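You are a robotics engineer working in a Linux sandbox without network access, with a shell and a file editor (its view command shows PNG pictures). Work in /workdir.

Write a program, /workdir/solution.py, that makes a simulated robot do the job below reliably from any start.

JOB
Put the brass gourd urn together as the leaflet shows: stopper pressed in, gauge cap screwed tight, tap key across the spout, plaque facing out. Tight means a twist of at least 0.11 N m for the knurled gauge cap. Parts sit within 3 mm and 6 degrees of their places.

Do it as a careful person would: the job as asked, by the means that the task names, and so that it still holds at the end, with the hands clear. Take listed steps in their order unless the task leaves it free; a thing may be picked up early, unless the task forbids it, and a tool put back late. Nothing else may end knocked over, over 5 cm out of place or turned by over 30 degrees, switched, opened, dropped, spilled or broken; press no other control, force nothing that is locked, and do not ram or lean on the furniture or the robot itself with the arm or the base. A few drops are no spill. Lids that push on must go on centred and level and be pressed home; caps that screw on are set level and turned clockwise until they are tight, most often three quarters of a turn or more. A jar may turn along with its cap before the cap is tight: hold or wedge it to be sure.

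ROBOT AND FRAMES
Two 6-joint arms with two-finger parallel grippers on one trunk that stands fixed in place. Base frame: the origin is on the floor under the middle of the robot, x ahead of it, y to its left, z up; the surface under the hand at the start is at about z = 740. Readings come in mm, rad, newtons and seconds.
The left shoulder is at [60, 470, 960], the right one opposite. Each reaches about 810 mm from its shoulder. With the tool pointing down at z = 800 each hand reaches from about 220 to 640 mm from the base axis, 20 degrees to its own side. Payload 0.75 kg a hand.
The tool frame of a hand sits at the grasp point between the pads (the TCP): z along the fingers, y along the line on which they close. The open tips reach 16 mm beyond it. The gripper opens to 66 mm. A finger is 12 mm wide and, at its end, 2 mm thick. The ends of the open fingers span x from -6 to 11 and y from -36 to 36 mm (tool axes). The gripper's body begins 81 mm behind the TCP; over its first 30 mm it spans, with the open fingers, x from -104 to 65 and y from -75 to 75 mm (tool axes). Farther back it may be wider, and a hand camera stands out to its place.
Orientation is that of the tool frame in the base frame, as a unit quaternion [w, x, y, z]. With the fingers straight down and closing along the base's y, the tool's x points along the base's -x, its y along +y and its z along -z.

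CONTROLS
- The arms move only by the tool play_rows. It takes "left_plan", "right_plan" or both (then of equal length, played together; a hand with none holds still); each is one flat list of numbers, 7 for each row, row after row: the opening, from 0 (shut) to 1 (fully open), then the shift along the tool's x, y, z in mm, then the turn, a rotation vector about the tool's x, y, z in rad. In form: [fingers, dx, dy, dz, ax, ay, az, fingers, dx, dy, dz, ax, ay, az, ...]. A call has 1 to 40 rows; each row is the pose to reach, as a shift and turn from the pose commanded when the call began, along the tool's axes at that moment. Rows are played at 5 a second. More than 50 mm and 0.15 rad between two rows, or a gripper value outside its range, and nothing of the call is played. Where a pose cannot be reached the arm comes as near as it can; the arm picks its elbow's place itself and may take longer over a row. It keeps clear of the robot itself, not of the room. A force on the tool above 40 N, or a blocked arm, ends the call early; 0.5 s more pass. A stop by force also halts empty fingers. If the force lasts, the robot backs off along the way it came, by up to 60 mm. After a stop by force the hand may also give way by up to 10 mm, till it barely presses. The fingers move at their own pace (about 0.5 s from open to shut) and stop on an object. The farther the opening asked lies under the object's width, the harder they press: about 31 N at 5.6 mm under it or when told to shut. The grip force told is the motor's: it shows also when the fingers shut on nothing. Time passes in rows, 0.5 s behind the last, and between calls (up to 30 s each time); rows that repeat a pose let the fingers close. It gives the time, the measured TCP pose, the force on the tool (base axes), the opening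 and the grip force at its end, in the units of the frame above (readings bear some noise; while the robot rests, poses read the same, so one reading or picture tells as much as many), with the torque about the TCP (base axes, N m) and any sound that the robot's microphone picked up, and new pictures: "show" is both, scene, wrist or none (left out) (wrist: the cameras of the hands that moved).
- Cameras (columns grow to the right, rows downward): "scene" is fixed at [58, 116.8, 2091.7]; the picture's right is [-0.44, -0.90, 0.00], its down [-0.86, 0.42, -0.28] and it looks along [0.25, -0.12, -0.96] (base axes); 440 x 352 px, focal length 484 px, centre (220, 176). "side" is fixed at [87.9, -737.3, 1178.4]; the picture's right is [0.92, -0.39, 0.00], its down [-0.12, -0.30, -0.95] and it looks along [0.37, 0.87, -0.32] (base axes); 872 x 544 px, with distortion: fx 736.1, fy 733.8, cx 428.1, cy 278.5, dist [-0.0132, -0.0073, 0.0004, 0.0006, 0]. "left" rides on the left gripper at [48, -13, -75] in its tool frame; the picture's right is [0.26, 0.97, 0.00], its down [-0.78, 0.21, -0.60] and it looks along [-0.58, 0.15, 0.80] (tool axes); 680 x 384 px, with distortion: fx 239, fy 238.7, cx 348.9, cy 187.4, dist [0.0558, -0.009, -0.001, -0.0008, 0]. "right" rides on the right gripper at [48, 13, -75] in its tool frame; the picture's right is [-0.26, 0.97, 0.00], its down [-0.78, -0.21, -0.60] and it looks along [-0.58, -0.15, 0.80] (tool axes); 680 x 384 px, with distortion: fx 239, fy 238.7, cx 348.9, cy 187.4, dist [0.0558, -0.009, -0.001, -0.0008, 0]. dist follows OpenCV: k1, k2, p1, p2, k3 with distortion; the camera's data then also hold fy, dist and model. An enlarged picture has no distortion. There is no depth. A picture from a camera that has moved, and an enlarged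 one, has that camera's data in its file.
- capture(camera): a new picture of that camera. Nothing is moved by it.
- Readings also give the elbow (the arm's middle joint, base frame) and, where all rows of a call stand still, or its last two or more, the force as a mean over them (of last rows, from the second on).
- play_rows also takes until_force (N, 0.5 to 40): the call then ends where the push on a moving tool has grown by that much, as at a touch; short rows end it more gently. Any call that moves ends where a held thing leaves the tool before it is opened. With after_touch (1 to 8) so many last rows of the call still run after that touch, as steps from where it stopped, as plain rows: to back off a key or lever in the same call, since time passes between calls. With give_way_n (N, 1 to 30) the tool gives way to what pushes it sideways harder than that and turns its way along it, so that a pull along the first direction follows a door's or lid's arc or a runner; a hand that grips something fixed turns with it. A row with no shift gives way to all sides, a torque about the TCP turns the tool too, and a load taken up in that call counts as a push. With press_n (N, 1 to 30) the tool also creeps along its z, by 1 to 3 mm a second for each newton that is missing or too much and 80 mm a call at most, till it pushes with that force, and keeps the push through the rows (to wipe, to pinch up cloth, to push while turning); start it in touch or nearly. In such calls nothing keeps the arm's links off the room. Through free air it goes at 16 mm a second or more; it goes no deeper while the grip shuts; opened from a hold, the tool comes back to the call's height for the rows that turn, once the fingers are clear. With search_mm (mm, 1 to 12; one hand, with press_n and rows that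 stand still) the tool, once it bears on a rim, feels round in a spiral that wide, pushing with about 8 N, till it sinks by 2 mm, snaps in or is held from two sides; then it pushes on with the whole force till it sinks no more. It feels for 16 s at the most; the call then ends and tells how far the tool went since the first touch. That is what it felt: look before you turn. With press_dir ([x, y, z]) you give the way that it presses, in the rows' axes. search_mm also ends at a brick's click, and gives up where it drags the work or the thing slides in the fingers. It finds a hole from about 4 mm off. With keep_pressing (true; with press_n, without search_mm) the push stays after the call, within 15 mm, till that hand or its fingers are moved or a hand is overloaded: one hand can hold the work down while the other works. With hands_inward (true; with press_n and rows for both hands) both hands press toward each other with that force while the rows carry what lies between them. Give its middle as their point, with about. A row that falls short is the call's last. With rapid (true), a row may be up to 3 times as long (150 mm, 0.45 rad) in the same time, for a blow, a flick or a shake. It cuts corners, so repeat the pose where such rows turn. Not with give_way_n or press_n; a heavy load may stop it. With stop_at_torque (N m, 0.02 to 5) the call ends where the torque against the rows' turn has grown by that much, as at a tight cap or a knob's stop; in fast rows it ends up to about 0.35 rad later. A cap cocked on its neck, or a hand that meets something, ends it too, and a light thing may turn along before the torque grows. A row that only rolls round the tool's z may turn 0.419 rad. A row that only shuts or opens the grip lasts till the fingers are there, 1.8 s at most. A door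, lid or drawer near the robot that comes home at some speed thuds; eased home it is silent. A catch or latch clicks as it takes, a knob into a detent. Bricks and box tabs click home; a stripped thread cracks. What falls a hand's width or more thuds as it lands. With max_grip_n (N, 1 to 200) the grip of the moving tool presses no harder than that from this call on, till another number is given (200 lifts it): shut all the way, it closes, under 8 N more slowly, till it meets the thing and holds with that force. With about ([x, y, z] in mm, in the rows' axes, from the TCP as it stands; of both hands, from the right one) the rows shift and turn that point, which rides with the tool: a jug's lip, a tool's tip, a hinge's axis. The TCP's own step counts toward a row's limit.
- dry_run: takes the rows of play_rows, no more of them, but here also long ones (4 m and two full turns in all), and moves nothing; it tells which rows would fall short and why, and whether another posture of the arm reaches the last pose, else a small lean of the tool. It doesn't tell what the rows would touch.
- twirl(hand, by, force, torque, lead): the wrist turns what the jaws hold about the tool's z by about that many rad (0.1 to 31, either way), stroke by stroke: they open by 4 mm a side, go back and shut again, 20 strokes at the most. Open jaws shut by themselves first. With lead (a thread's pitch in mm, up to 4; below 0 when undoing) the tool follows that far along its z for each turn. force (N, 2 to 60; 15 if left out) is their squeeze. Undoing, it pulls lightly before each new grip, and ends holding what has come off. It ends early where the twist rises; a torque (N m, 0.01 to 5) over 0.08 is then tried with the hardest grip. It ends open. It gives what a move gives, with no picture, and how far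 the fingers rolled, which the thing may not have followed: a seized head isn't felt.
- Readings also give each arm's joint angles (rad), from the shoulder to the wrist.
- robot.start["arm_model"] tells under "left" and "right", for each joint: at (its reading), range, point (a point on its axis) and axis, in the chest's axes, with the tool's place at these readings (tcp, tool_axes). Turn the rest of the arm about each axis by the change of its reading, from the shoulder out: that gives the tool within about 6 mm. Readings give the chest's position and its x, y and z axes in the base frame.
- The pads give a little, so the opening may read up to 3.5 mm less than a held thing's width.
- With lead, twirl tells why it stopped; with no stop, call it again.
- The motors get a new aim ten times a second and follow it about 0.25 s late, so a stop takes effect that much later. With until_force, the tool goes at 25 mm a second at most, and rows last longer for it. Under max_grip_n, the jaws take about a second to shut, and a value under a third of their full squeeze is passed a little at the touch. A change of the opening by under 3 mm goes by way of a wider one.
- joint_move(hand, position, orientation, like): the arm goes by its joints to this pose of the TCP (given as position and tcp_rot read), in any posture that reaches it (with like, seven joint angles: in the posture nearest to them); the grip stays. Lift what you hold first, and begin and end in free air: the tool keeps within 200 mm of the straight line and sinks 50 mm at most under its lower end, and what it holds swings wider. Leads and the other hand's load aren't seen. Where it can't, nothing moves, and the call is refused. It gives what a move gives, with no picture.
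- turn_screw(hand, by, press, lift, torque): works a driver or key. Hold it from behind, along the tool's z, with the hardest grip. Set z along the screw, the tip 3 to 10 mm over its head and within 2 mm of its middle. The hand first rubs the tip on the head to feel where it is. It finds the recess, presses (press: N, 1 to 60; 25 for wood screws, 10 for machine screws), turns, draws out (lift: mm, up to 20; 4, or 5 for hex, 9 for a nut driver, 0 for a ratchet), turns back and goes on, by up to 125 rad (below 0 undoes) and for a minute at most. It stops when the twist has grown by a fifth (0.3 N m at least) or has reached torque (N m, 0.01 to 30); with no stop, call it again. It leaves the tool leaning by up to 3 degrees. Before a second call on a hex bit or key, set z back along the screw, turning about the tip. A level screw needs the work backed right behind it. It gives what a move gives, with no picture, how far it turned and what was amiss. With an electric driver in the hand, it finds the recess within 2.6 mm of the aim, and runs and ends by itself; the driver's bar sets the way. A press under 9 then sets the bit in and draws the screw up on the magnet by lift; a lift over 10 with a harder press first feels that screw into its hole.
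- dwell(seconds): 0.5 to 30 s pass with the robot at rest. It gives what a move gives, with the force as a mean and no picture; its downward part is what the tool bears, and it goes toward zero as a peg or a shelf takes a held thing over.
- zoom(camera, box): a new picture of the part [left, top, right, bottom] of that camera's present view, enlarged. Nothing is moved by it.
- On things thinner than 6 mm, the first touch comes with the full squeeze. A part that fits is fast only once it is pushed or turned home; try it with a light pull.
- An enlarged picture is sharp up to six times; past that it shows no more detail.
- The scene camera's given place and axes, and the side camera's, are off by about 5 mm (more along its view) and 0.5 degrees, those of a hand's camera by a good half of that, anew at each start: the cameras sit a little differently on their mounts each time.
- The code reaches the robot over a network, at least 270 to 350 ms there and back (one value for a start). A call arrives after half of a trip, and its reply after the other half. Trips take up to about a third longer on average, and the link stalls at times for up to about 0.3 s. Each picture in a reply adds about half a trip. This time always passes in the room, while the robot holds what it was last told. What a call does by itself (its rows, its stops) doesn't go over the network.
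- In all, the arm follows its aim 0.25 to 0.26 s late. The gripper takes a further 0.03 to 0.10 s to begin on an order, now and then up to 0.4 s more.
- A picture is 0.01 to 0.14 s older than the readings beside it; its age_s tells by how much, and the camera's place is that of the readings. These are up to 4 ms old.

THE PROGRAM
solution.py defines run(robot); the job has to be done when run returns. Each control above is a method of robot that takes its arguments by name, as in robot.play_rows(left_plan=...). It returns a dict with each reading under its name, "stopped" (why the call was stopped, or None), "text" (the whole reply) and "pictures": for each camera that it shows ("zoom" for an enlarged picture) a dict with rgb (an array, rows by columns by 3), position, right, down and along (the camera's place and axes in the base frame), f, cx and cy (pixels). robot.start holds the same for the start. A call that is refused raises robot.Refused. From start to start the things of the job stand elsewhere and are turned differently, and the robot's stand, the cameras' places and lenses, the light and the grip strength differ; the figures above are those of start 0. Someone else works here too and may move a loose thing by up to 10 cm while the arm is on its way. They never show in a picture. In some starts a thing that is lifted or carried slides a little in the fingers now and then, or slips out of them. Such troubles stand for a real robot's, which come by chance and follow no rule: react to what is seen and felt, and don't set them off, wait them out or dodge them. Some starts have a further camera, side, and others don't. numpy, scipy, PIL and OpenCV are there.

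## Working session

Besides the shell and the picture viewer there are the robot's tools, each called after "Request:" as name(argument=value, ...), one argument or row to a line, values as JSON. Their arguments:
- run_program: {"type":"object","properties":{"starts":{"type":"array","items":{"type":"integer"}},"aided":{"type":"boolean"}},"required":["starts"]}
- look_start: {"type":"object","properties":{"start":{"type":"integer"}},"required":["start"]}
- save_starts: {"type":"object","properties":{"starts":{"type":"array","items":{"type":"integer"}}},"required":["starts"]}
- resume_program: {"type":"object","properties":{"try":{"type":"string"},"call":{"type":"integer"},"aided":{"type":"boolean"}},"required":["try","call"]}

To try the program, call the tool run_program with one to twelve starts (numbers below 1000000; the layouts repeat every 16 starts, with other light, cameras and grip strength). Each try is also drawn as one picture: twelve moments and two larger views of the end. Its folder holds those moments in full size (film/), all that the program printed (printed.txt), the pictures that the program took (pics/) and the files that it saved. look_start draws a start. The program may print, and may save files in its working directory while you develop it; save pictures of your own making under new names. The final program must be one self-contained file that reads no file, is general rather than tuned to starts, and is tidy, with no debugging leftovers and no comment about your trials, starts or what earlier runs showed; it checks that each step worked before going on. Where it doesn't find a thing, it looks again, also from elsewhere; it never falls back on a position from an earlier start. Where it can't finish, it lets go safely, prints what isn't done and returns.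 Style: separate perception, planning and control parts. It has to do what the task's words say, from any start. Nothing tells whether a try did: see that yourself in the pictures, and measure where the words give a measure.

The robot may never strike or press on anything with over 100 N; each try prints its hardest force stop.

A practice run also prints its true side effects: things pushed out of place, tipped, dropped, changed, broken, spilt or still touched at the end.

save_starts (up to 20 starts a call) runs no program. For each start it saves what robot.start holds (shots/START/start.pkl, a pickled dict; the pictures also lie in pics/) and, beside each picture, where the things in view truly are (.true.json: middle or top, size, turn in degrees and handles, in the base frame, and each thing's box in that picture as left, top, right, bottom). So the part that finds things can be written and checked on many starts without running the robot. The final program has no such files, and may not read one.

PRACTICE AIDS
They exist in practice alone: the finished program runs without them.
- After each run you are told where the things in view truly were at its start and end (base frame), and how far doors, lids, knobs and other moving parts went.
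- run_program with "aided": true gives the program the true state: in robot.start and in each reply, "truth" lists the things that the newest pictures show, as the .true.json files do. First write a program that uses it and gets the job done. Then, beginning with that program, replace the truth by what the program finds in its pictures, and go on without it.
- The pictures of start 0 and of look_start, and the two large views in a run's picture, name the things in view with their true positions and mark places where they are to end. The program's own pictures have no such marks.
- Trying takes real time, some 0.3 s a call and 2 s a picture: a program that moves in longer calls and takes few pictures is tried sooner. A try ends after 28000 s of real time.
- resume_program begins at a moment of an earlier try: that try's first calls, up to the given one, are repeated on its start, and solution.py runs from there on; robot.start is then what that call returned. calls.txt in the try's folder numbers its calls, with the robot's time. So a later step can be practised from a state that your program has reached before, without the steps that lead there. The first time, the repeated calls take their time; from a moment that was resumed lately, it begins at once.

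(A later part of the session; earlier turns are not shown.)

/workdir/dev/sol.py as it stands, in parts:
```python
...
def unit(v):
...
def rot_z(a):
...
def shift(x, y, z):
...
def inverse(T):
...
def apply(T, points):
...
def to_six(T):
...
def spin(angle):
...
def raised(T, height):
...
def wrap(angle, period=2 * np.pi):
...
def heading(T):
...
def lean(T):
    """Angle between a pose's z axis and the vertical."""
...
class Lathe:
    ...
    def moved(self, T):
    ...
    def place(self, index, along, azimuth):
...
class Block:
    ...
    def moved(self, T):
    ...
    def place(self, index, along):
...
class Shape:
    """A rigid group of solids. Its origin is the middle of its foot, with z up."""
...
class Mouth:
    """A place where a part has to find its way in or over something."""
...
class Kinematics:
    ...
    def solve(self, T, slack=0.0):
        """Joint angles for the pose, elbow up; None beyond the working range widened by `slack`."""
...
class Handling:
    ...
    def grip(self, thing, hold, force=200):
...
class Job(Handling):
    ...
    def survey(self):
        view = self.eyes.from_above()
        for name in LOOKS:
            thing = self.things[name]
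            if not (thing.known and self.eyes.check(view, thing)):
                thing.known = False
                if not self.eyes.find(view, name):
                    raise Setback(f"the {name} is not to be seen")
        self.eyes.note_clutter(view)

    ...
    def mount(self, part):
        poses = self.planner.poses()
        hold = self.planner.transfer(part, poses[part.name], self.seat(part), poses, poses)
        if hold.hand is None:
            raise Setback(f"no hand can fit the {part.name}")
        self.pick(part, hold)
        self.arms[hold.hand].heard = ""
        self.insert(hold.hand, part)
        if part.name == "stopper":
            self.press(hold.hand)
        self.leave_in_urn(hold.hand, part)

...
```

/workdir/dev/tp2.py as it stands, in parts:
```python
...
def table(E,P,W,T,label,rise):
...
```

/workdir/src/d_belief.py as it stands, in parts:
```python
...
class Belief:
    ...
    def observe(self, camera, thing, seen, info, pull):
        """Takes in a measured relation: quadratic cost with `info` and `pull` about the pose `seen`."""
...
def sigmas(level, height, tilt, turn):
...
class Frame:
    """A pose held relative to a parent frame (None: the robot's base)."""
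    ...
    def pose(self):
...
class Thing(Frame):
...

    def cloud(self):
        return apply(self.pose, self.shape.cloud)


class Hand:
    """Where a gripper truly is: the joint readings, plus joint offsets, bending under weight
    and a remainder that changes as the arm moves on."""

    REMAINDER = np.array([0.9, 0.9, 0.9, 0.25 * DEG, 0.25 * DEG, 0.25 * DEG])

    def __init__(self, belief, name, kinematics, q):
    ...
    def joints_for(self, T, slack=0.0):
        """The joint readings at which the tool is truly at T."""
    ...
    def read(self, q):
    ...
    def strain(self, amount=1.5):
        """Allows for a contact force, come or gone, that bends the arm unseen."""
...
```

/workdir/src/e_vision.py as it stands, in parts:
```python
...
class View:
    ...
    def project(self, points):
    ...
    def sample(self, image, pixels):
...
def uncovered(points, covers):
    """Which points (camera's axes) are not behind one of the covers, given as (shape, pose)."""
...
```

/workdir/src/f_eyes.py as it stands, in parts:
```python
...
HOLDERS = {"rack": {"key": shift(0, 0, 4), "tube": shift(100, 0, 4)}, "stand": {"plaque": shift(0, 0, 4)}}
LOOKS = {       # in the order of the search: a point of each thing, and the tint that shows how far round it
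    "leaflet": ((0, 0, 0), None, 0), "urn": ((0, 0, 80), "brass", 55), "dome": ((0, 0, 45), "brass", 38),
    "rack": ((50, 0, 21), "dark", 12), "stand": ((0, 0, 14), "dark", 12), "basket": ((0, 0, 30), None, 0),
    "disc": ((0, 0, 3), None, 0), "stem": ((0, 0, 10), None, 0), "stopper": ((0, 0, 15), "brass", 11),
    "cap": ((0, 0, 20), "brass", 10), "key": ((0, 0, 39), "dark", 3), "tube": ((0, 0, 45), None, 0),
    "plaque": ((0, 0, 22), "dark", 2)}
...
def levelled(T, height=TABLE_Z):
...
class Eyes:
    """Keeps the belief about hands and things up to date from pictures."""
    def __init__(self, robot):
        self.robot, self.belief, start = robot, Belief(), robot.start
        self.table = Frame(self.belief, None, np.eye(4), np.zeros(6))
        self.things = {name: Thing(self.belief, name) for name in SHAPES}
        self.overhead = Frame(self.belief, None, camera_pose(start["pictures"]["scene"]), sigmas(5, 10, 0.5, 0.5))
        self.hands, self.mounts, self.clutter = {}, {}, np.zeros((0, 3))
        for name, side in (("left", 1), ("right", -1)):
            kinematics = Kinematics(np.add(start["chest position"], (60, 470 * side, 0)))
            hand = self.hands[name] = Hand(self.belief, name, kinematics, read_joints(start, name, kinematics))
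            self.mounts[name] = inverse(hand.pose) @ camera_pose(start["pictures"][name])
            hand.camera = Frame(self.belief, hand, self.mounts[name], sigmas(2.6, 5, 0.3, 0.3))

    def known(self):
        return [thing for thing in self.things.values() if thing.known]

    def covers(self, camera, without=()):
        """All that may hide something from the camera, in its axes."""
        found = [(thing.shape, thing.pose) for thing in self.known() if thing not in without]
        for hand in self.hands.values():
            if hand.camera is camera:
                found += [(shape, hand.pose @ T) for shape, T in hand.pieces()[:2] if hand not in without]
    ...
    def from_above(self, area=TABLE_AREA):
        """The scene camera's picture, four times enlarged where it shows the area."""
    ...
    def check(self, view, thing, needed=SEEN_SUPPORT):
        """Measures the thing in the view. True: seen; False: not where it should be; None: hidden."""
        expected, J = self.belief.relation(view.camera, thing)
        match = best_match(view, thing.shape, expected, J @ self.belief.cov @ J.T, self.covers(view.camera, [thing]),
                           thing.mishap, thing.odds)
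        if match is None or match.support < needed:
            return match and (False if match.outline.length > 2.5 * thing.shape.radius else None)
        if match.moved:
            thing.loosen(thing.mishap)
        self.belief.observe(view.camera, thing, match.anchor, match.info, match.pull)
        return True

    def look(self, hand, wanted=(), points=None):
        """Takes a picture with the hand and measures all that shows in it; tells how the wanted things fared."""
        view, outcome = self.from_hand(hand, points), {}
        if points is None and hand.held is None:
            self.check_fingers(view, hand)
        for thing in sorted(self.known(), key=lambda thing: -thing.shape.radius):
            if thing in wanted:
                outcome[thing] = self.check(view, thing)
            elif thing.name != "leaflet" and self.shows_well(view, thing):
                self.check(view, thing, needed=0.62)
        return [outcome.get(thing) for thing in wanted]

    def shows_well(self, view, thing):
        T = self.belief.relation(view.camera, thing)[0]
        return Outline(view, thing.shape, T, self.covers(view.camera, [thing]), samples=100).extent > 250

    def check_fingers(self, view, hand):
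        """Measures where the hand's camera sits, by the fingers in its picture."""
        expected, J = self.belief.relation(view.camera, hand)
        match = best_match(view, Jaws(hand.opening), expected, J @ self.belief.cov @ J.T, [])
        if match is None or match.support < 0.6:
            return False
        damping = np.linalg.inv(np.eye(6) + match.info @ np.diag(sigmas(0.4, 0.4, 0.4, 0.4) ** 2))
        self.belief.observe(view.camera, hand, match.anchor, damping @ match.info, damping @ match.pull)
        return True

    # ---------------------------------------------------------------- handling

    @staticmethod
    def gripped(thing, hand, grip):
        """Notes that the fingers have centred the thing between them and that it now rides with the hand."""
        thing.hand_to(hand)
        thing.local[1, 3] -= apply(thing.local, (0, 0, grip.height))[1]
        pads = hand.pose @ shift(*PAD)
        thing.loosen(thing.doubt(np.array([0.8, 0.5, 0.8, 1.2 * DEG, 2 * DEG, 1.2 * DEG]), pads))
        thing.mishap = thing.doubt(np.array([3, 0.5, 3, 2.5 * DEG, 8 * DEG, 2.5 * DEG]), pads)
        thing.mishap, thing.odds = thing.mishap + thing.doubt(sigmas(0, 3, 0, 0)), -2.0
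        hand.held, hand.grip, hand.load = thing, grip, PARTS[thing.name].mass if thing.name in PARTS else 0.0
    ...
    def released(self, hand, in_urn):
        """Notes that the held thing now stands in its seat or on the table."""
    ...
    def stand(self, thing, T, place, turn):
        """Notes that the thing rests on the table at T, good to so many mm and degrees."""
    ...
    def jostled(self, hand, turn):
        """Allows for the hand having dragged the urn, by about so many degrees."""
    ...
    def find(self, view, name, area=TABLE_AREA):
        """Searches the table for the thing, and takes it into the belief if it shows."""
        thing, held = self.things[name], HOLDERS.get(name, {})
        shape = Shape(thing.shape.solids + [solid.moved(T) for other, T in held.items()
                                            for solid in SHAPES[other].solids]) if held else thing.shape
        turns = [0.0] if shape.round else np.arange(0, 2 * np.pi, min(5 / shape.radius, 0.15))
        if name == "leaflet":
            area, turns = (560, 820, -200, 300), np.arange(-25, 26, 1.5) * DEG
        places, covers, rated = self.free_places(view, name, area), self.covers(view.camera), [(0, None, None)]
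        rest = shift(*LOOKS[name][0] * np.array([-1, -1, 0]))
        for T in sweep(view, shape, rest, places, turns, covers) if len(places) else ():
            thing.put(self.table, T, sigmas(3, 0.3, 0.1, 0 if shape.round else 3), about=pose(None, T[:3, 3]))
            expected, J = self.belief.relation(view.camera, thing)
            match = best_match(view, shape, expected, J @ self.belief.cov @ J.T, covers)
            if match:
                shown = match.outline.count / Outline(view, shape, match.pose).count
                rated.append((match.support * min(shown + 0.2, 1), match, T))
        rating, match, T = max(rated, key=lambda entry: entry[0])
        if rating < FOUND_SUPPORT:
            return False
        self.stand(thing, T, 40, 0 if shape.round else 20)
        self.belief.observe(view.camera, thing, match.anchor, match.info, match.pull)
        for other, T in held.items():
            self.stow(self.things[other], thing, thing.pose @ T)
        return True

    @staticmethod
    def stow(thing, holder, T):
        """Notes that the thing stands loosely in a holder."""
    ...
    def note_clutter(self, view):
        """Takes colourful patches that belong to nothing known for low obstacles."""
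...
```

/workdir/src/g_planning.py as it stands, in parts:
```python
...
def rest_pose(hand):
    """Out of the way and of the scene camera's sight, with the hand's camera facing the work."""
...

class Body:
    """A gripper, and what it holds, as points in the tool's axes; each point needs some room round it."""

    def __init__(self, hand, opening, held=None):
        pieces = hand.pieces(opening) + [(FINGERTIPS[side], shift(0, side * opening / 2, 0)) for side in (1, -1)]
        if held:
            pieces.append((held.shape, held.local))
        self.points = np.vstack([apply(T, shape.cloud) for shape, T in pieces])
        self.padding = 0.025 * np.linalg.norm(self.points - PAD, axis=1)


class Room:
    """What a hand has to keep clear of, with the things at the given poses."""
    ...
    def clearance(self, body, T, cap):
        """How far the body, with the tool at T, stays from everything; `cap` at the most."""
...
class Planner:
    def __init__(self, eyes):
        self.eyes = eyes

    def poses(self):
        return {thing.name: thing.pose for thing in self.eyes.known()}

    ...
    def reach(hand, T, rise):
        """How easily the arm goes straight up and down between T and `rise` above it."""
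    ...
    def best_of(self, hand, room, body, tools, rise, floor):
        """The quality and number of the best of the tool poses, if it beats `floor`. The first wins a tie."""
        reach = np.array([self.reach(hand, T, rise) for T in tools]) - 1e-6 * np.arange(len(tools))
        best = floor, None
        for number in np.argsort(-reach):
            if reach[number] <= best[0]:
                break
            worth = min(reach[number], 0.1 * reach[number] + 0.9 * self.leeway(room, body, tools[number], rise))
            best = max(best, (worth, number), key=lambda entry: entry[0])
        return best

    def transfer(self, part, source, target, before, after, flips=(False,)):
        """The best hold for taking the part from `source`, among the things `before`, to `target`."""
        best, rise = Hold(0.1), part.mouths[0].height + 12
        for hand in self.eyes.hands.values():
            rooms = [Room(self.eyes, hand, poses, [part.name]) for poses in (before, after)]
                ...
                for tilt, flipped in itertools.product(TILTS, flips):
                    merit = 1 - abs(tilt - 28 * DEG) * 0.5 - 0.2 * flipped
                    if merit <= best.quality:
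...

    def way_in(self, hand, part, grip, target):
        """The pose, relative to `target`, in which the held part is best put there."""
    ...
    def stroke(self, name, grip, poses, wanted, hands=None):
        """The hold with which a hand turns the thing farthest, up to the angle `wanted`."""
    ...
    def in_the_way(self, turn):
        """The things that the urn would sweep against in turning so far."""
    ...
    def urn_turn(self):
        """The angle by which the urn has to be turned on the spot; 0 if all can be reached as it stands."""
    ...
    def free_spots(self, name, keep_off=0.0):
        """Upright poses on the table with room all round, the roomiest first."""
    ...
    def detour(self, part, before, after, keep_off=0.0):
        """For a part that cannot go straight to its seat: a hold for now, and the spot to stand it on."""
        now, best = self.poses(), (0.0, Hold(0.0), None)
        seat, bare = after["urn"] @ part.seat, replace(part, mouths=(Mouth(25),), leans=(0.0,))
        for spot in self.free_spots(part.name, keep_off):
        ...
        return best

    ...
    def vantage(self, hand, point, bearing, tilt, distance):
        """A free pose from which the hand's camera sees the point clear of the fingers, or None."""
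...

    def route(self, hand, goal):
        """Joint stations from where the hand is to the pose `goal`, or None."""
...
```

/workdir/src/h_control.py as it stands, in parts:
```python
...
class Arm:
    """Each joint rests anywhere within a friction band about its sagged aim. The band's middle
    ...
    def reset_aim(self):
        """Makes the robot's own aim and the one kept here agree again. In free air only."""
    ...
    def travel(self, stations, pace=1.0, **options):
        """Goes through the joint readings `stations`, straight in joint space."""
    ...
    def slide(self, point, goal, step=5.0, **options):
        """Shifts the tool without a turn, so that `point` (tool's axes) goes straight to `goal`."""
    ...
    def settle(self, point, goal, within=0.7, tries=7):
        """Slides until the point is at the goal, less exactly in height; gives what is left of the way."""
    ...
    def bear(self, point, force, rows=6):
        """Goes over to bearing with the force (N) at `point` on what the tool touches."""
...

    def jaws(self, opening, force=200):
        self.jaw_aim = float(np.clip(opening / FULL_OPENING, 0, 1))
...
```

View /tmp/m.png

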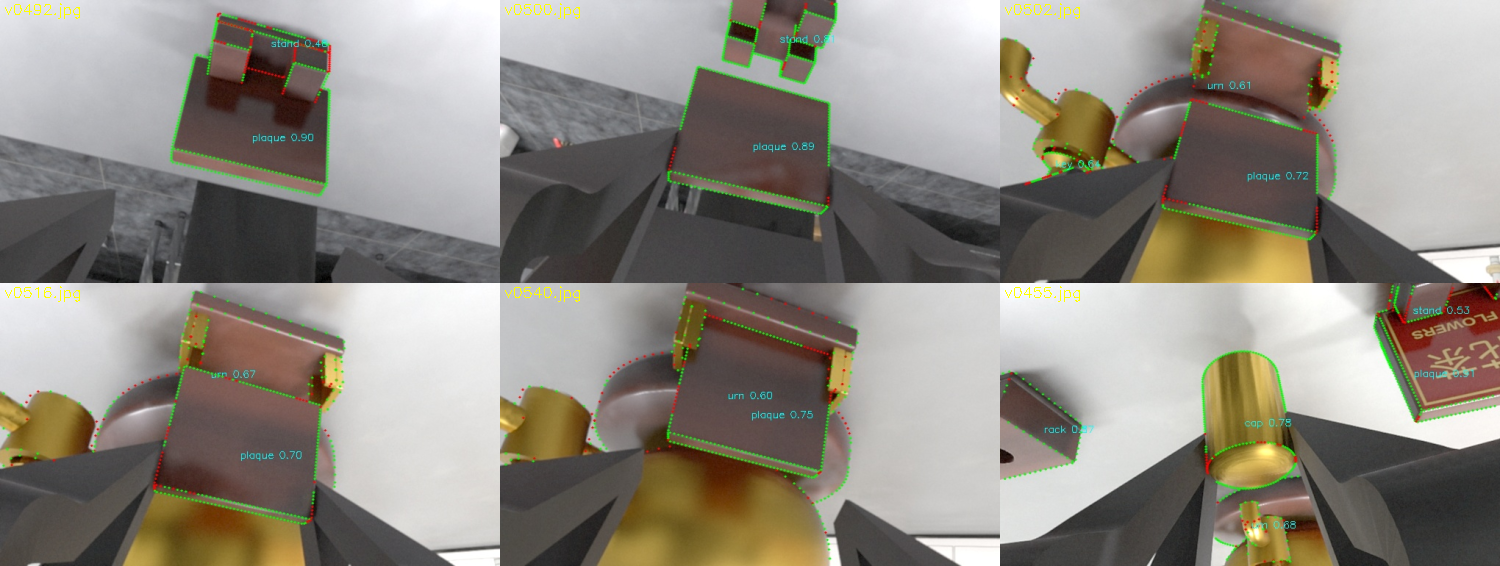

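```bash
cd /workdir && python - <<'E'
p='src/f_eyes.py'; s=open(p).read()
s=s.replace('''            hand.camera = Frame(self.belief, hand, self.mounts[name], sigmas(2.6, 5, 0.3, 0.3))

    def known(self):
        return [thing for thing in self.things.values() if thing.known]
''','''            hand.camera = Frame(self.belief, hand, self.mounts[name], sigmas(2.6, 5, 0.3, 0.3))
        for holder, stowed in HOLDERS.items():
            for name, T in stowed.items():
                self.stow(self.things[name], self.things[holder], T)
        self.lettering = 0.0        # the evidence that the plaque's text is on the side it is taken to be on

    def known(self):
        return [thing for thing in self.things.values()
                if thing.known and (thing.parent.known or not isinstance(thing.parent, Thing))]
''').replace("if thing.known and (thing.parent.known or not isinstance(thing.parent, Thing))]","if thing.known and (not isinstance(thing.parent, Thing) or thing.parent.known)]")
s=s.replace('''        thing, held = self.things[name], HOLDERS.get(name, {})
        shape = Shape(thing.shape.solids + [solid.moved(T) for other, T in held.items()
                                            for solid in SHAPES[other].solids]) if held else thing.shape
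''','''        thing = self.things[name]
        carried = [solid.moved(other.local) for other in self.things.values() if other.parent is thing and other.known
                   for solid in other.shape.solids]
        shape = Shape(thing.shape.solids + carried, step=8) if carried else thing.shape
''')
s=s.replace('''        for other, T in held.items():
            self.stow(self.things[other], thing, thing.pose @ T)
        return True
''','''        return True
''')
s=s.replace('''        self.belief.observe(view.camera, thing, match.anchor, match.info, match.pull)
        return True

    def look(''','''        self.belief.observe(view.camera, thing, match.anchor, match.info, match.pull)
        if thing.name == "plaque":
            self.read_plaque(view, thing, match.pose)
        return True

    def read_plaque(self, view, plaque, T):
        """Tells the plaque's lettered face (its -y) from its plain back, and turns its frame round if need be."""
        eye = inverse(T)[:3, 3] - (0, 0, 24)
        side, facing = np.sign(eye[1]), abs(unit(eye)[1])
        if view.focal * facing / np.linalg.norm(eye) < 0.8 or facing < 0.3:
            return
        x, z = np.meshgrid(np.arange(-18, 18.1, 0.5), np.arange(6, 38.1, 0.5))
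        seen = apply(T, np.stack([x, np.full(x.shape, 3.5 * side), z], -1))
        pixels = view.project(seen)
        shown = view.inside(pixels) & uncovered(seen.reshape(-1, 3), self.covers(view.camera, [plaque])).reshape(x.shape)
        shown = cv2.erode(shown.astype(np.uint8), np.ones((7, 7), np.uint8)) > 0
        if shown.mean() > 0.35:
            yellow = view.sample(view.lab, pixels) @ np.array([1, -0.5, 1], np.float32)
            strokes = cv2.morphologyEx(yellow, cv2.MORPH_TOPHAT, np.ones((9, 9), np.uint8))
            self.lettering -= side * np.clip(np.log(strokes[shown].mean() / 2.0 + 1e-3), -1, 1)
        if self.lettering < 0:
            self.lettering = -self.lettering
            plaque.turn_round()

    def look(''')
s=s.replace('''            elif thing.name != "leaflet" and self.shows_well(view, thing):
                self.check(view, thing, needed=0.62)
''','''            elif thing.name != "leaflet" and self.shows_well(view, thing):
                self.check(view, thing, needed=0.55)
''')
open(p,'w').write(s)

p='src/d_belief.py'; s=open(p).read()
s=s.replace('''    def cloud(self):
        return apply(self.pose, self.shape.cloud)
''','''    def cloud(self):
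        return apply(self.pose, self.shape.cloud)

    def turn_round(self):
        """Takes its back for its front."""
        signs = np.array([-1, -1, 1, -1, -1, 1])
        self.local, self.mishap = self.local @ spin(np.pi), self.mishap * np.outer(signs, signs)
        self.belief.cov[self.span, :] *= signs[:, None]
        self.belief.cov[:, self.span] *= signs
''')
open(p,'w').write(s)

p='src/g_planning.py'; s=open(p).read()
s=s.replace('''    def __init__(self, eyes):
        self.eyes = eyes

    def poses''','''    def __init__(self, eyes):
        self.eyes = eyes
        self.whim, self.chance = 0.0, np.random.default_rng(0)      # after setbacks, choices are varied

    def poses''')
s=s.replace("merit = 1 - abs(tilt - 28 * DEG) * 0.5 - 0.2 * flipped","merit = 1 - abs(tilt - 28 * DEG) * 0.5 - 0.2 * flipped - self.whim * self.chance.random()")
s=s.replace("reach = np.array([self.reach(hand, T, rise) for T in tools]) - 1e-6 * np.arange(len(tools))","reach = np.array([self.reach(hand, T, rise) for T in tools]) - 1e-6 * np.arange(len(tools))\n        reach *= 1 - self.whim * self.chance.random(len(tools))")
open(p,'w').write(s)
E
cat > src/i_handling.py <<'E'
# ======================================================================
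# Control II: picking, setting down and turning, each checked by eye
# ======================================================================

CAP_GRIP_FORCE = 28


class Setback(Exception):
    """A step did not work out; the job goes on from a new look at the things."""


class Handling:
    def __init__(self, robot):
        self.eyes = Eyes(robot)
        self.planner, self.things, self.urn = Planner(self.eyes), self.eyes.things, self.eyes.things["urn"]
        self.arms = {hand: Arm(robot, hand) for hand in self.eyes.hands.values()}

    def other(self, hand):
        return next(other for other in self.arms if other is not hand)

    def seat(self, part):
        return self.urn.pose @ part.seat

    def height_of(self, part):
        """How far the part is above its seat."""
        return (inverse(self.seat(part)) @ self.things[part.name].pose)[2, 3]

    # ---------------------------------------------------------------- moving about

    def go(self, hand, T):
        """Takes the tool to T through free air, with the other arm out of the way."""
        self.rest(self.other(hand))
        self.follow(hand, T)

    def follow(self, hand, T):
        stations = self.planner.route(hand, T)
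        if stations is None:
            raise Setback(f"the {hand.name} hand has no free way")
        self.arms[hand].travel(stations, pace=0.7 if hand.held else 1.0)

    def rest(self, hand):
        if np.linalg.norm((hand.pose - rest_pose(hand))[:3, 3]) > 35:
            self.follow(hand, rest_pose(hand))
            self.arms[hand].reset_aim()

    def align(self, hand, T, point, within=0.7, turned=1.3 * DEG):
        """Brings the tool to the nearby pose T, exactly for `point` (tool's axes). Tells how far off it was."""
        arm, goal = self.arms[hand], apply(T, point)
        way = np.linalg.norm((goal - apply(hand.pose, point)) * (1, 1, 0.5))
        if np.linalg.norm(to_six(inverse(T) @ hand.pose)[3:]) > turned:
            stay = max(apply(hand.pose, point)[2] - goal[2], 2)
            q = hand.joints_for(raised(T, stay), slack=0.15)
            if q is None:
                raise Setback(f"the {hand.name} hand does not reach")
            arm.travel([q], pace=0.4)
            way += 3
        arm.settle(point, goal, within)
        return way

    def lift(self, hand, height):
        self.arms[hand].slide(PAD, apply(hand.pose, PAD) + height * UP, step=6)

    def see(self, hand, *things, about=None, twice=False):
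        """Measures the things with the hand's camera, and with the other hand's where that fails or
        `twice` asks for it. The first has to show; the others may be hidden."""
        points = things[0].cloud() if about is None else np.vstack([things[0].cloud(), about])
        seen = self.eyes.look(hand, things, points)
        for watcher, zoom in ((self.other(hand), points), (hand, None)):
            if seen[0] and False not in seen and (watcher is hand or not (twice or None in seen)):
                break
            again = self.eyes.look(watcher, things, zoom)
            seen = [first or (first if second is None else second) for first, second in zip(seen, again)]
        for thing, shows in zip(things, seen):
            if shows is False or (shows is None and thing is things[0]):
                thing.doubted = True
                raise Setback(f"the {thing.name} is not where it should be")

    # ---------------------------------------------------------------- gripping

    def reach_for(self, thing, hold):
        """Puts the open fingers round the thing."""
        hand, arm = hold.hand, self.arms[hold.hand]
        clear = thing.cloud()[:, 2].max() - apply(thing.pose @ hold.grasp, PAD)[2] + 17
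        if abs(hand.opening - hold.grip.opening) > 2:
            arm.jaws(hold.grip.opening)
        self.go(hand, raised(thing.pose @ hold.grasp, clear + 14))
        spare = (hold.grip.opening - hold.grip.width) / 2
        for attempt in range(4):
            self.see(hand, thing, twice=attempt == 0)
            if self.align(hand, raised(thing.pose @ hold.grasp, clear), PAD, within=min(spare / 4, 1.5)) < 4:
                break
        arm.slide(PAD, apply(thing.pose @ hold.grasp, PAD), touching=True)
        self.close_in(thing, hold)

    def close_in(self, thing, hold, *others):
        """Centres the open fingers, which are already round the thing."""
        self.see(hold.hand, thing, *others)
        miss = self.arms[hold.hand].settle(PAD, apply(thing.pose @ hold.grasp, PAD) + 0.5 * UP, within=1.0, tries=5)
        if np.linalg.norm(miss) > 4.5:
            raise Setback(f"the fingers do not get round the {thing.name}")

    def pinch(self, thing, hold, force=200):
        width = self.arms[hold.hand].jaws(0, force)
        if not hold.grip.width - 6 < width < hold.grip.width + 3:
            self.arms[hold.hand].jaws(hold.grip.opening)
            thing.doubted = True
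            raise Setback(f"the fingers missed the {thing.name}")

    def pick(self, part, hold):
        thing, hand = self.things[part.name], hold.hand
        out = self.way_out(part)
        self.reach_for(thing, hold)
        self.pinch(thing, hold)
        self.eyes.gripped(thing, hand, hold.grip)
        self.lift(hand, out + 18)
        hand.strain()
        self.see(hand, thing, twice=True)

    def way_out(self, part):
        """How far the part has to rise to be free of what it stands in."""
        parent = self.things[part.name].parent
        return max(part.mouths[0].height - self.height_of(part), 0) if parent is self.urn else 18 * isinstance(parent, Thing)

    def release(self, hand, in_urn=False):
        thing = hand.held
        self.arms[hand].jaws(hand.grip.opening)
        self.eyes.released(hand, in_urn)
        self.withdraw(hand, thing)

    def withdraw(self, hand, thing):
        """Takes the open fingers up off the thing, and looks how it stands."""
        self.lift(hand, thing.cloud()[:, 2].max() - apply(hand.pose, PAD)[2] + 20)
        self.see(hand, thing, *[self.urn] * (thing.parent is self.urn), twice=True)

    # ---------------------------------------------------------------- setting down

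    def watch(self, hand, place, guides, twice=False):
        self.see(hand, hand.held, *guides, about=place[:3, 3] + 30 * np.vstack([np.eye(3), -np.eye(3)]), twice=twice)

    def hover(self, hand, aim, guides=()):
        """Brings the held thing's foot exactly to the pose that `aim` gives after each look."""
        thing = hand.held
        for _ in range(5):
            self.watch(hand, aim(), guides, twice=bool(guides))
            if self.align(hand, aim() @ inverse(thing.local), thing.local[:3, 3]) < 2.5:
                return

    def lower(self, hand, aim, height, guides=(), led=False, beyond=0.0):
        """Lowers the held thing to `height` above the pose that `aim` gives. Tells how much higher it stays."""
        thing, arm = hand.held, self.arms[hand]
        steered = np.array([0, 0, hand.grip.height if led else 0])
        while True:
            above = thing.pose[2, 3] - aim()[2, 3] - height
            stage = above - 24 if above > 36 else 6 if above > 12 else -beyond
            point, goal = apply(thing.local, steered), aim()[:3, 3] + steered + (height + stage) * UP
            start = apply(hand.pose, point)
            for z in np.linspace(start[2], goal[2], int(abs(start[2] - goal[2]) / 9) + 2)[1:]:
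                arm.slide(point, np.append(goal[:2], z), step=4, touching=True)
            hand.strain(0.7)
            self.watch(hand, aim(), guides)
            left = thing.pose[2, 3] - aim()[2, 3] - height
            if stage <= 0 or left > stage + 4:
                return left

    def insert(self, hand, part):
        """Guides the held part through its mouths down to its seat."""
        thing = hand.held
        way = self.planner.way_in(hand, part, hand.grip, self.seat(part))
        if way is None:
            raise Setback(f"the {part.name} cannot be put in as it is held")

        def aim_for(mouth, aside=np.zeros(3)):
            T, guide = shift(*aside) @ self.seat(part) @ way, self.things[mouth.guide]
            if guide is not self.urn:
                T[:2, 3] += (apply(guide.pose, (0, 0, guide.shape.high[2])) - self.seat(part)[:3, 3])[:2]
            return T

        self.go(hand, raised(aim_for(part.mouths[0]), part.mouths[0].height + 22) @ inverse(thing.local))
        for mouth, following in itertools.zip_longest(part.mouths, part.mouths[1:]):
            guides = [self.things[mouth.guide]]
            for attempt in range(5):
                aim = partial(aim_for, mouth, 1.6 * (attempt > 1) * rot_z(2.1 * attempt)[0])
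                self.hover(hand, lambda: raised(aim(), mouth.height + 4), guides)
                inside = max(mouth.height - 5, part.proud)
                through = self.lower(hand, aim, inside, guides, beyond=1.5) < min(mouth.height - inside - 1.5, 3)
                if through and following:
                    through = self.lower(hand, aim, following.height + 6, guides, mouth.snug) < 4
                elif through:
                    through = self.lower(hand, aim, part.proud, guides, mouth.snug, beyond=2.5) < 1.8
                if through:
                    break
                self.lift(hand, max(aim()[2, 3] + mouth.height + 6 - thing.pose[2, 3], 3))
                hand.strain()
            else:
                raise Setback(f"the {part.name} does not go in")

    def press(self, hand):
        """Pushes the held stopper down, harder and harder; tells whether it snapped in."""
        arm, foot = self.arms[hand], hand.held.local[:3, 3]
        for force in (6, 11, 17, 24):
            if "snap" not in arm.heard:
                arm.bear(foot, -force * UP)
        arm.bear(foot, -1.0 * UP)
        hand.strain()
        return "snap" in arm.heard

    def set_aside(self, hand, spot):
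        """Stands the held part on the table."""
        thing = hand.held
        way = self.planner.way_in(hand, loose(PARTS[thing.name]), hand.grip, spot)
        if way is None:
            raise Setback(f"the {thing.name} cannot be set down as it is held")
        self.go(hand, raised(spot @ way, 20) @ inverse(thing.local))
        self.hover(hand, lambda: raised(spot @ way, 10))
        self.lower(hand, lambda: spot @ way, 0, beyond=3)
        self.release(hand)

    # ---------------------------------------------------------------- turning

    def swing(self, hand, T, axis, start, end, pace=0.6):
        """Takes the tool through the poses T turned from angle to angle about the upright through `axis`."""
        angles = np.linspace(start, end, int(abs(end - start) / (6 * DEG)) + 2)[1:]
        stations = [hand.joints_for(shift(*axis) @ spin(angle) @ shift(*-axis) @ T, slack=0.15) for angle in angles]
        stations = list(itertools.takewhile(lambda q: q is not None, stations))
        if stations:
            self.arms[hand].travel(stations, pace, touching=True)

    def turn_urn(self, angle):
        """One stroke of turning the urn on the spot, by its neck."""
        hold = self.planner.stroke("urn", NECK_GRIP, self.planner.poses(), angle)
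        if hold.hand is None:
            raise Setback("no hand can turn the urn")
        self.reach_for(self.urn, hold)
        self.pinch(self.urn, hold)
        self.eyes.gripped(self.urn, hold.hand, hold.grip)
        self.swing(hold.hand, hold.hand.pose, self.urn.pose[:3, 3], 0, hold.turn)
        self.release(hold.hand)

    def wring(self, hold, limit):
        """One clockwise stroke on the cap, cut short where the twist stays over the limit. Gives the twists."""
        hand, arm, twists = hold.hand, self.arms[hold.hand], []
        T, axis = raised(hand.pose, -1.0), self.things["cap"].pose[:3, 3]
        angles = np.linspace(0, hold.turn, int(abs(hold.turn) / (20 * DEG if limit < np.inf else 35 * DEG)) + 2)
        for start, end in zip(angles, angles[1:]):
            self.swing(hand, T, axis, start, end)
            twists.append(arm.twist())
            if min(twists[-3:]) > limit and len(twists) >= 3:
                break
        return twists, end

    def screw_cap(self):
        """Turns the cap, stroke by stroke, until it is down on its collar and the twist has risen."""
        part, cap = PARTS["cap"], self.things["cap"]
        hold = self.planner.stroke("cap", part.grips[0], self.planner.poses(), -120 * DEG)
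        if hold.hand is None:
            raise Setback("no hand can turn the cap")
        hand, free, signs, turned = hold.hand, [], 0, 0.0
        self.reach_for(cap, hold)
        while True:
            height, before = self.height_of(part), heading(self.urn.pose)
            limit = (np.median(free) if free else 0.12) + 0.14 if height < 1.2 else np.inf
            self.pinch(cap, hold, CAP_GRIP_FORCE)
            twists, angle = self.wring(hold, limit)
            self.arms[hand].jaws(hold.grip.opening)
            self.eyes.jostled(hand, 3 if height < 1.2 else 1)
            self.see(hand, cap, self.urn, twice=height < 1.2)
            dragged, turned = wrap(before - heading(self.urn.pose)) > 2.5 * DEG, turned - angle
            if self.height_of(part) < 0.8:
                signs += 2 * (min(twists[-3:]) > limit or dragged) + 1
            elif height >= 1.2:
                free += twists
            if signs >= 6 or self.height_of(part) > part.proud + 1.5 - 0.12 * turned:
                break
            self.swing(hand, cap.pose @ hold.grasp, cap.pose[:3, 3], angle, 0, pace=1.0)
            self.close_in(cap, hold)
        self.withdraw(hand, cap)
        return signs >= 6
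E
cat > src/j_job.py <<'E'
# ======================================================================
# The job: what to do next, from what is seen
# ======================================================================

MOST_SETBACKS = 30


class Job(Handling):
    def __init__(self, robot):
        super().__init__(robot)
        self.robot, self.setbacks, self.shaken = robot, 0, False
        self.started = self.calibrated = False
        self.turn_left = None               # how far the urn still has to be turned
        self.made_fast = set()              # parts pressed or screwed home
        self.tries = dict.fromkeys(PARTS, 0)

    # ---------------------------------------------------------------- taking stock

    def begin(self):
        for hand, arm in self.arms.items():
            up = hand.kinematics.solve(raised(hand.pose, max(1060 - hand.pose[2, 3], 0)), slack=0.1)
            arm.travel([q for q in (up, hand.kinematics.solve(rest_pose(hand))) if q is not None])
            arm.reset_aim()
        self.started = True

    def survey(self):
        """Looks at all things from above, and searches for those that are not where they were."""
        for hand in self.arms:
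            self.rest(hand)
        view = self.eyes.from_above()
        for name in LOOKS:
            thing = self.things[name]
            if thing in self.eyes.known() and not isinstance(thing.parent, Hand):
                shows = self.eyes.check(view, thing)
                if thing.parent is self.eyes.table or (thing.doubted and thing.parent is not self.urn):
                    thing.known = bool(shows) or (shows is None and not thing.doubted)
            thing.doubted = False
        for name in LOOKS:
            if not self.things[name].known and not self.eyes.find(view, name):
                self.search(name)
        self.eyes.note_clutter(view)

    def search(self, name):
        raise Setback(f"the {name} is not to be seen")

    def calibrate(self):
        """Shows each hand's camera the table from some sides, which tells how its arm and it are really set."""
        for hand in self.arms:
            self.eyes.look(hand)
            middle = self.urn.pose[:3, 3] + 70 * UP
            for turn, tilt in ((-25, 42), (25, 18)):
                toward = middle - hand.kinematics.shoulder
                T = self.planner.vantage(hand, middle, np.arctan2(toward[1], toward[0]) + turn * DEG, tilt * DEG, 330)
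                if T is not None:
                    self.go(hand, T)
                    self.eyes.look(hand)
        self.calibrated = True

    def read_plaque(self):
        """Looks at a face of the plaque until it is clear which side bears the text."""
        plaque = self.things["plaque"]
        normal = heading(plaque.pose) + np.pi / 2
        for aside, tilt, hand, face in itertools.product((35, -35, 55, -55, 0), (25, 10, 40), self.arms, (0, np.pi)):
            if self.eyes.lettering >= 1:
                return
            T = self.planner.vantage(hand, apply(plaque.pose, (0, 0, 24)), normal + face + aside * DEG, tilt * DEG, 170)
            if T is not None:
                self.go(hand, T)
                self.see(hand, plaque)

    def regain(self):
        """After a setback: frees the hands, and finds out what they still hold."""
        for hand, arm in self.arms.items():
            thing = hand.held
            if thing and (thing is self.urn or arm.jaws(0) < hand.grip.width - 7):
                arm.jaws(hand.grip.opening)
                self.eyes.lost(hand)
            elif not thing and arm.jaw_aim == 0:
                arm.jaws(hand.opening + 16)
            hand.strain()
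        for hand in self.arms:
            for _ in range(7):
                if self.planner.is_clear(hand):
                    break
                self.lift(hand, 25)
        self.shaken = False
        self.survey()

    def seated(self, part):
        """Whether the part stands in its seat, if not yet pressed or screwed home."""
        thing = self.things[part.name]
        if thing.parent is not self.urn:
            return False
        off = inverse(part.seat) @ thing.local
        middle = apply(off, thing.shape.centre) - thing.shape.centre
        turn = 0 if thing.shape.round else wrap(heading(off), np.pi if part.name == "key" else 2 * np.pi)
        return (np.linalg.norm(middle[:2]) < 2.4 and middle[2] < part.proud + 2 and np.hypot(lean(off), turn) < 4.8 * DEG)

    def fitted(self, part):
        return self.seated(part) and (not part.proud or part.name in self.made_fast)

    # ---------------------------------------------------------------- steps

    def face_urn(self):
        """A step toward turning the urn so that the hands reach all round its belly."""
        poses = self.planner.poses()
        for name in self.planner.in_the_way(self.turn_left):
            if name in PARTS:
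                after = {**poses, "urn": poses["urn"] @ spin(self.turn_left)}
                _, hold, spot = self.planner.detour(PARTS[name], after, after, keep_off=140)
                if hold.hand:
                    self.pick(PARTS[name], hold)
                    return self.set_aside(hold.hand, spot)
        try:
            self.turn_urn(self.turn_left)
        finally:
            self.turn_left -= wrap(heading(self.urn.pose) - heading(poses["urn"]))

    def fetch(self, part):
        """Takes the part up so that it can be fitted, or stands it where that will be possible."""
        if part.name == "plaque":
            self.read_plaque()
        poses = self.planner.poses()
        hold = self.planner.transfer(part, poses[part.name], self.seat(part), poses, poses)
        if hold.quality < 0.35 and self.tries[part.name] < 6:
            quality, first, spot = self.planner.detour(part, poses, poses)
            if quality > hold.quality + 0.1:
                self.pick(part, first)
                return self.set_aside(first.hand, spot)
        if hold.hand is None:
            raise Setback(f"no hand can fit the {part.name}")
        self.pick(part, hold)

    def fit(self, hand, part):
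        self.arms[hand].heard = ""
        self.insert(hand, part)
        if part.name == "stopper" and self.press(hand):
            self.made_fast.add(part.name)
        self.release(hand, in_urn=True)

    def put_down(self, hand):
        """Stands what the hand holds on the table."""
        part = PARTS[hand.held.name]
        for spot in self.planner.free_spots(part.name):
            for turn in [0] if hand.held.shape.round else np.arange(8) * np.pi / 4:
                if self.planner.way_in(hand, loose(part), hand.grip, spot @ spin(turn)) is not None:
                    return self.set_aside(hand, spot @ spin(turn))
        raise Setback(f"there is no place for the {part.name}")

    def next_part(self):
        return next((part for part in PARTS.values() if not self.fitted(part)), None)

    def advance(self):
        """Does the next step; False when there is none left."""
        part, holder = self.next_part(), next((hand for hand in self.arms if hand.held), None)
        if not self.started:
            self.begin()
        elif self.shaken:
            self.regain()
        elif not all(thing.known for thing in self.things.values()):
            self.survey()
        elif not self.calibrated:
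            self.calibrate()
        elif self.turn_left is None:
            self.turn_left = self.planner.urn_turn()
        elif holder and (abs(self.turn_left) > 6 * DEG or holder.held.name != part.name
                         or self.planner.way_in(holder, part, holder.grip, self.seat(part)) is None):
            self.put_down(holder)
        elif holder:
            self.fit(holder, part)
        elif abs(self.turn_left) > 6 * DEG:
            self.face_urn()
        elif part is None:
            return False
        elif part.name == "cap" and self.seated(part):
            if self.screw_cap():
                self.made_fast.add(part.name)
            else:
                raise Setback("the cap does not come tight")
        else:
            self.tries[part.name] += 1
            if self.tries[part.name] > 8:
                return False
            self.fetch(part)
        return True

    def work(self):
        while self.setbacks < MOST_SETBACKS:
            try:
                if not self.advance():
                    break
            except (Setback, Stopped, self.robot.Refused) as trouble:
                print("Setback:", trouble)
                self.setbacks, self.shaken = self.setbacks + 1, True
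                self.planner.whim = 0.25
        for hand in self.arms:
            self.rest(hand)
        left = [part.name for part in PARTS.values() if not self.fitted(part)]
        print("Not done: " + ", ".join(left) if left else "The urn is put together.")


def run(robot):
    Job(robot).work()
E
python - <<'E'
p='/workdir/src/g_planning.py'; s=open(p).read()
s=s.replace('''class Body:''','''def loose(part):
    """The part as one that is only to be stood on the table."""
    return replace(part, mouths=(Mouth(25),), leans=(0.0,))


class Body:''')
s=s.replace('''seat, bare = after["urn"] @ part.seat, replace(part, mouths=(Mouth(25),), leans=(0.0,))''','''seat, bare = after["urn"] @ part.seat, loose(part)''')
s=s.replace('''    def route(self, hand, goal):''','''    def is_clear(self, hand):
        """Whether the hand, with what it holds, is well away from everything."""
        room = Room(self.eyes, hand, self.poses(), [hand.held.name] if hand.held else ())
        return room.clearance(Body(hand, hand.opening, hand.held), hand.pose, 10) >= 10

    def route(self, hand, goal):''')
open(p,'w').write(s)
p='/workdir/src/h_control.py'; s=open(p).read()
s=s.replace('''    def jaws(self''','''    def twist(self):
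        """The torque (N m) about the upright with which a gripped thing resists a clockwise turn."""
        along = self.hand.pose[:3, 2]
        return np.dot(self.reply[self.hand.name + "_moment"], along) / along[2]

    def jaws(self''')
open(p,'w').write(s)
p='/workdir/src/f_eyes.py'; s=open(p).read()
s=s.replace('''    @staticmethod
    def emptied(hand):''','''    def lost(self, hand):
        """Notes that the held thing has left the hand and has to be searched for."""
        thing = hand.held
        self.stand(thing, levelled(thing.pose), 10, 10)
        thing.known = False
        self.emptied(hand)

    @staticmethod
    def emptied(hand):''')
open(p,'w').write(s)
E
```

```text
(no output)
```

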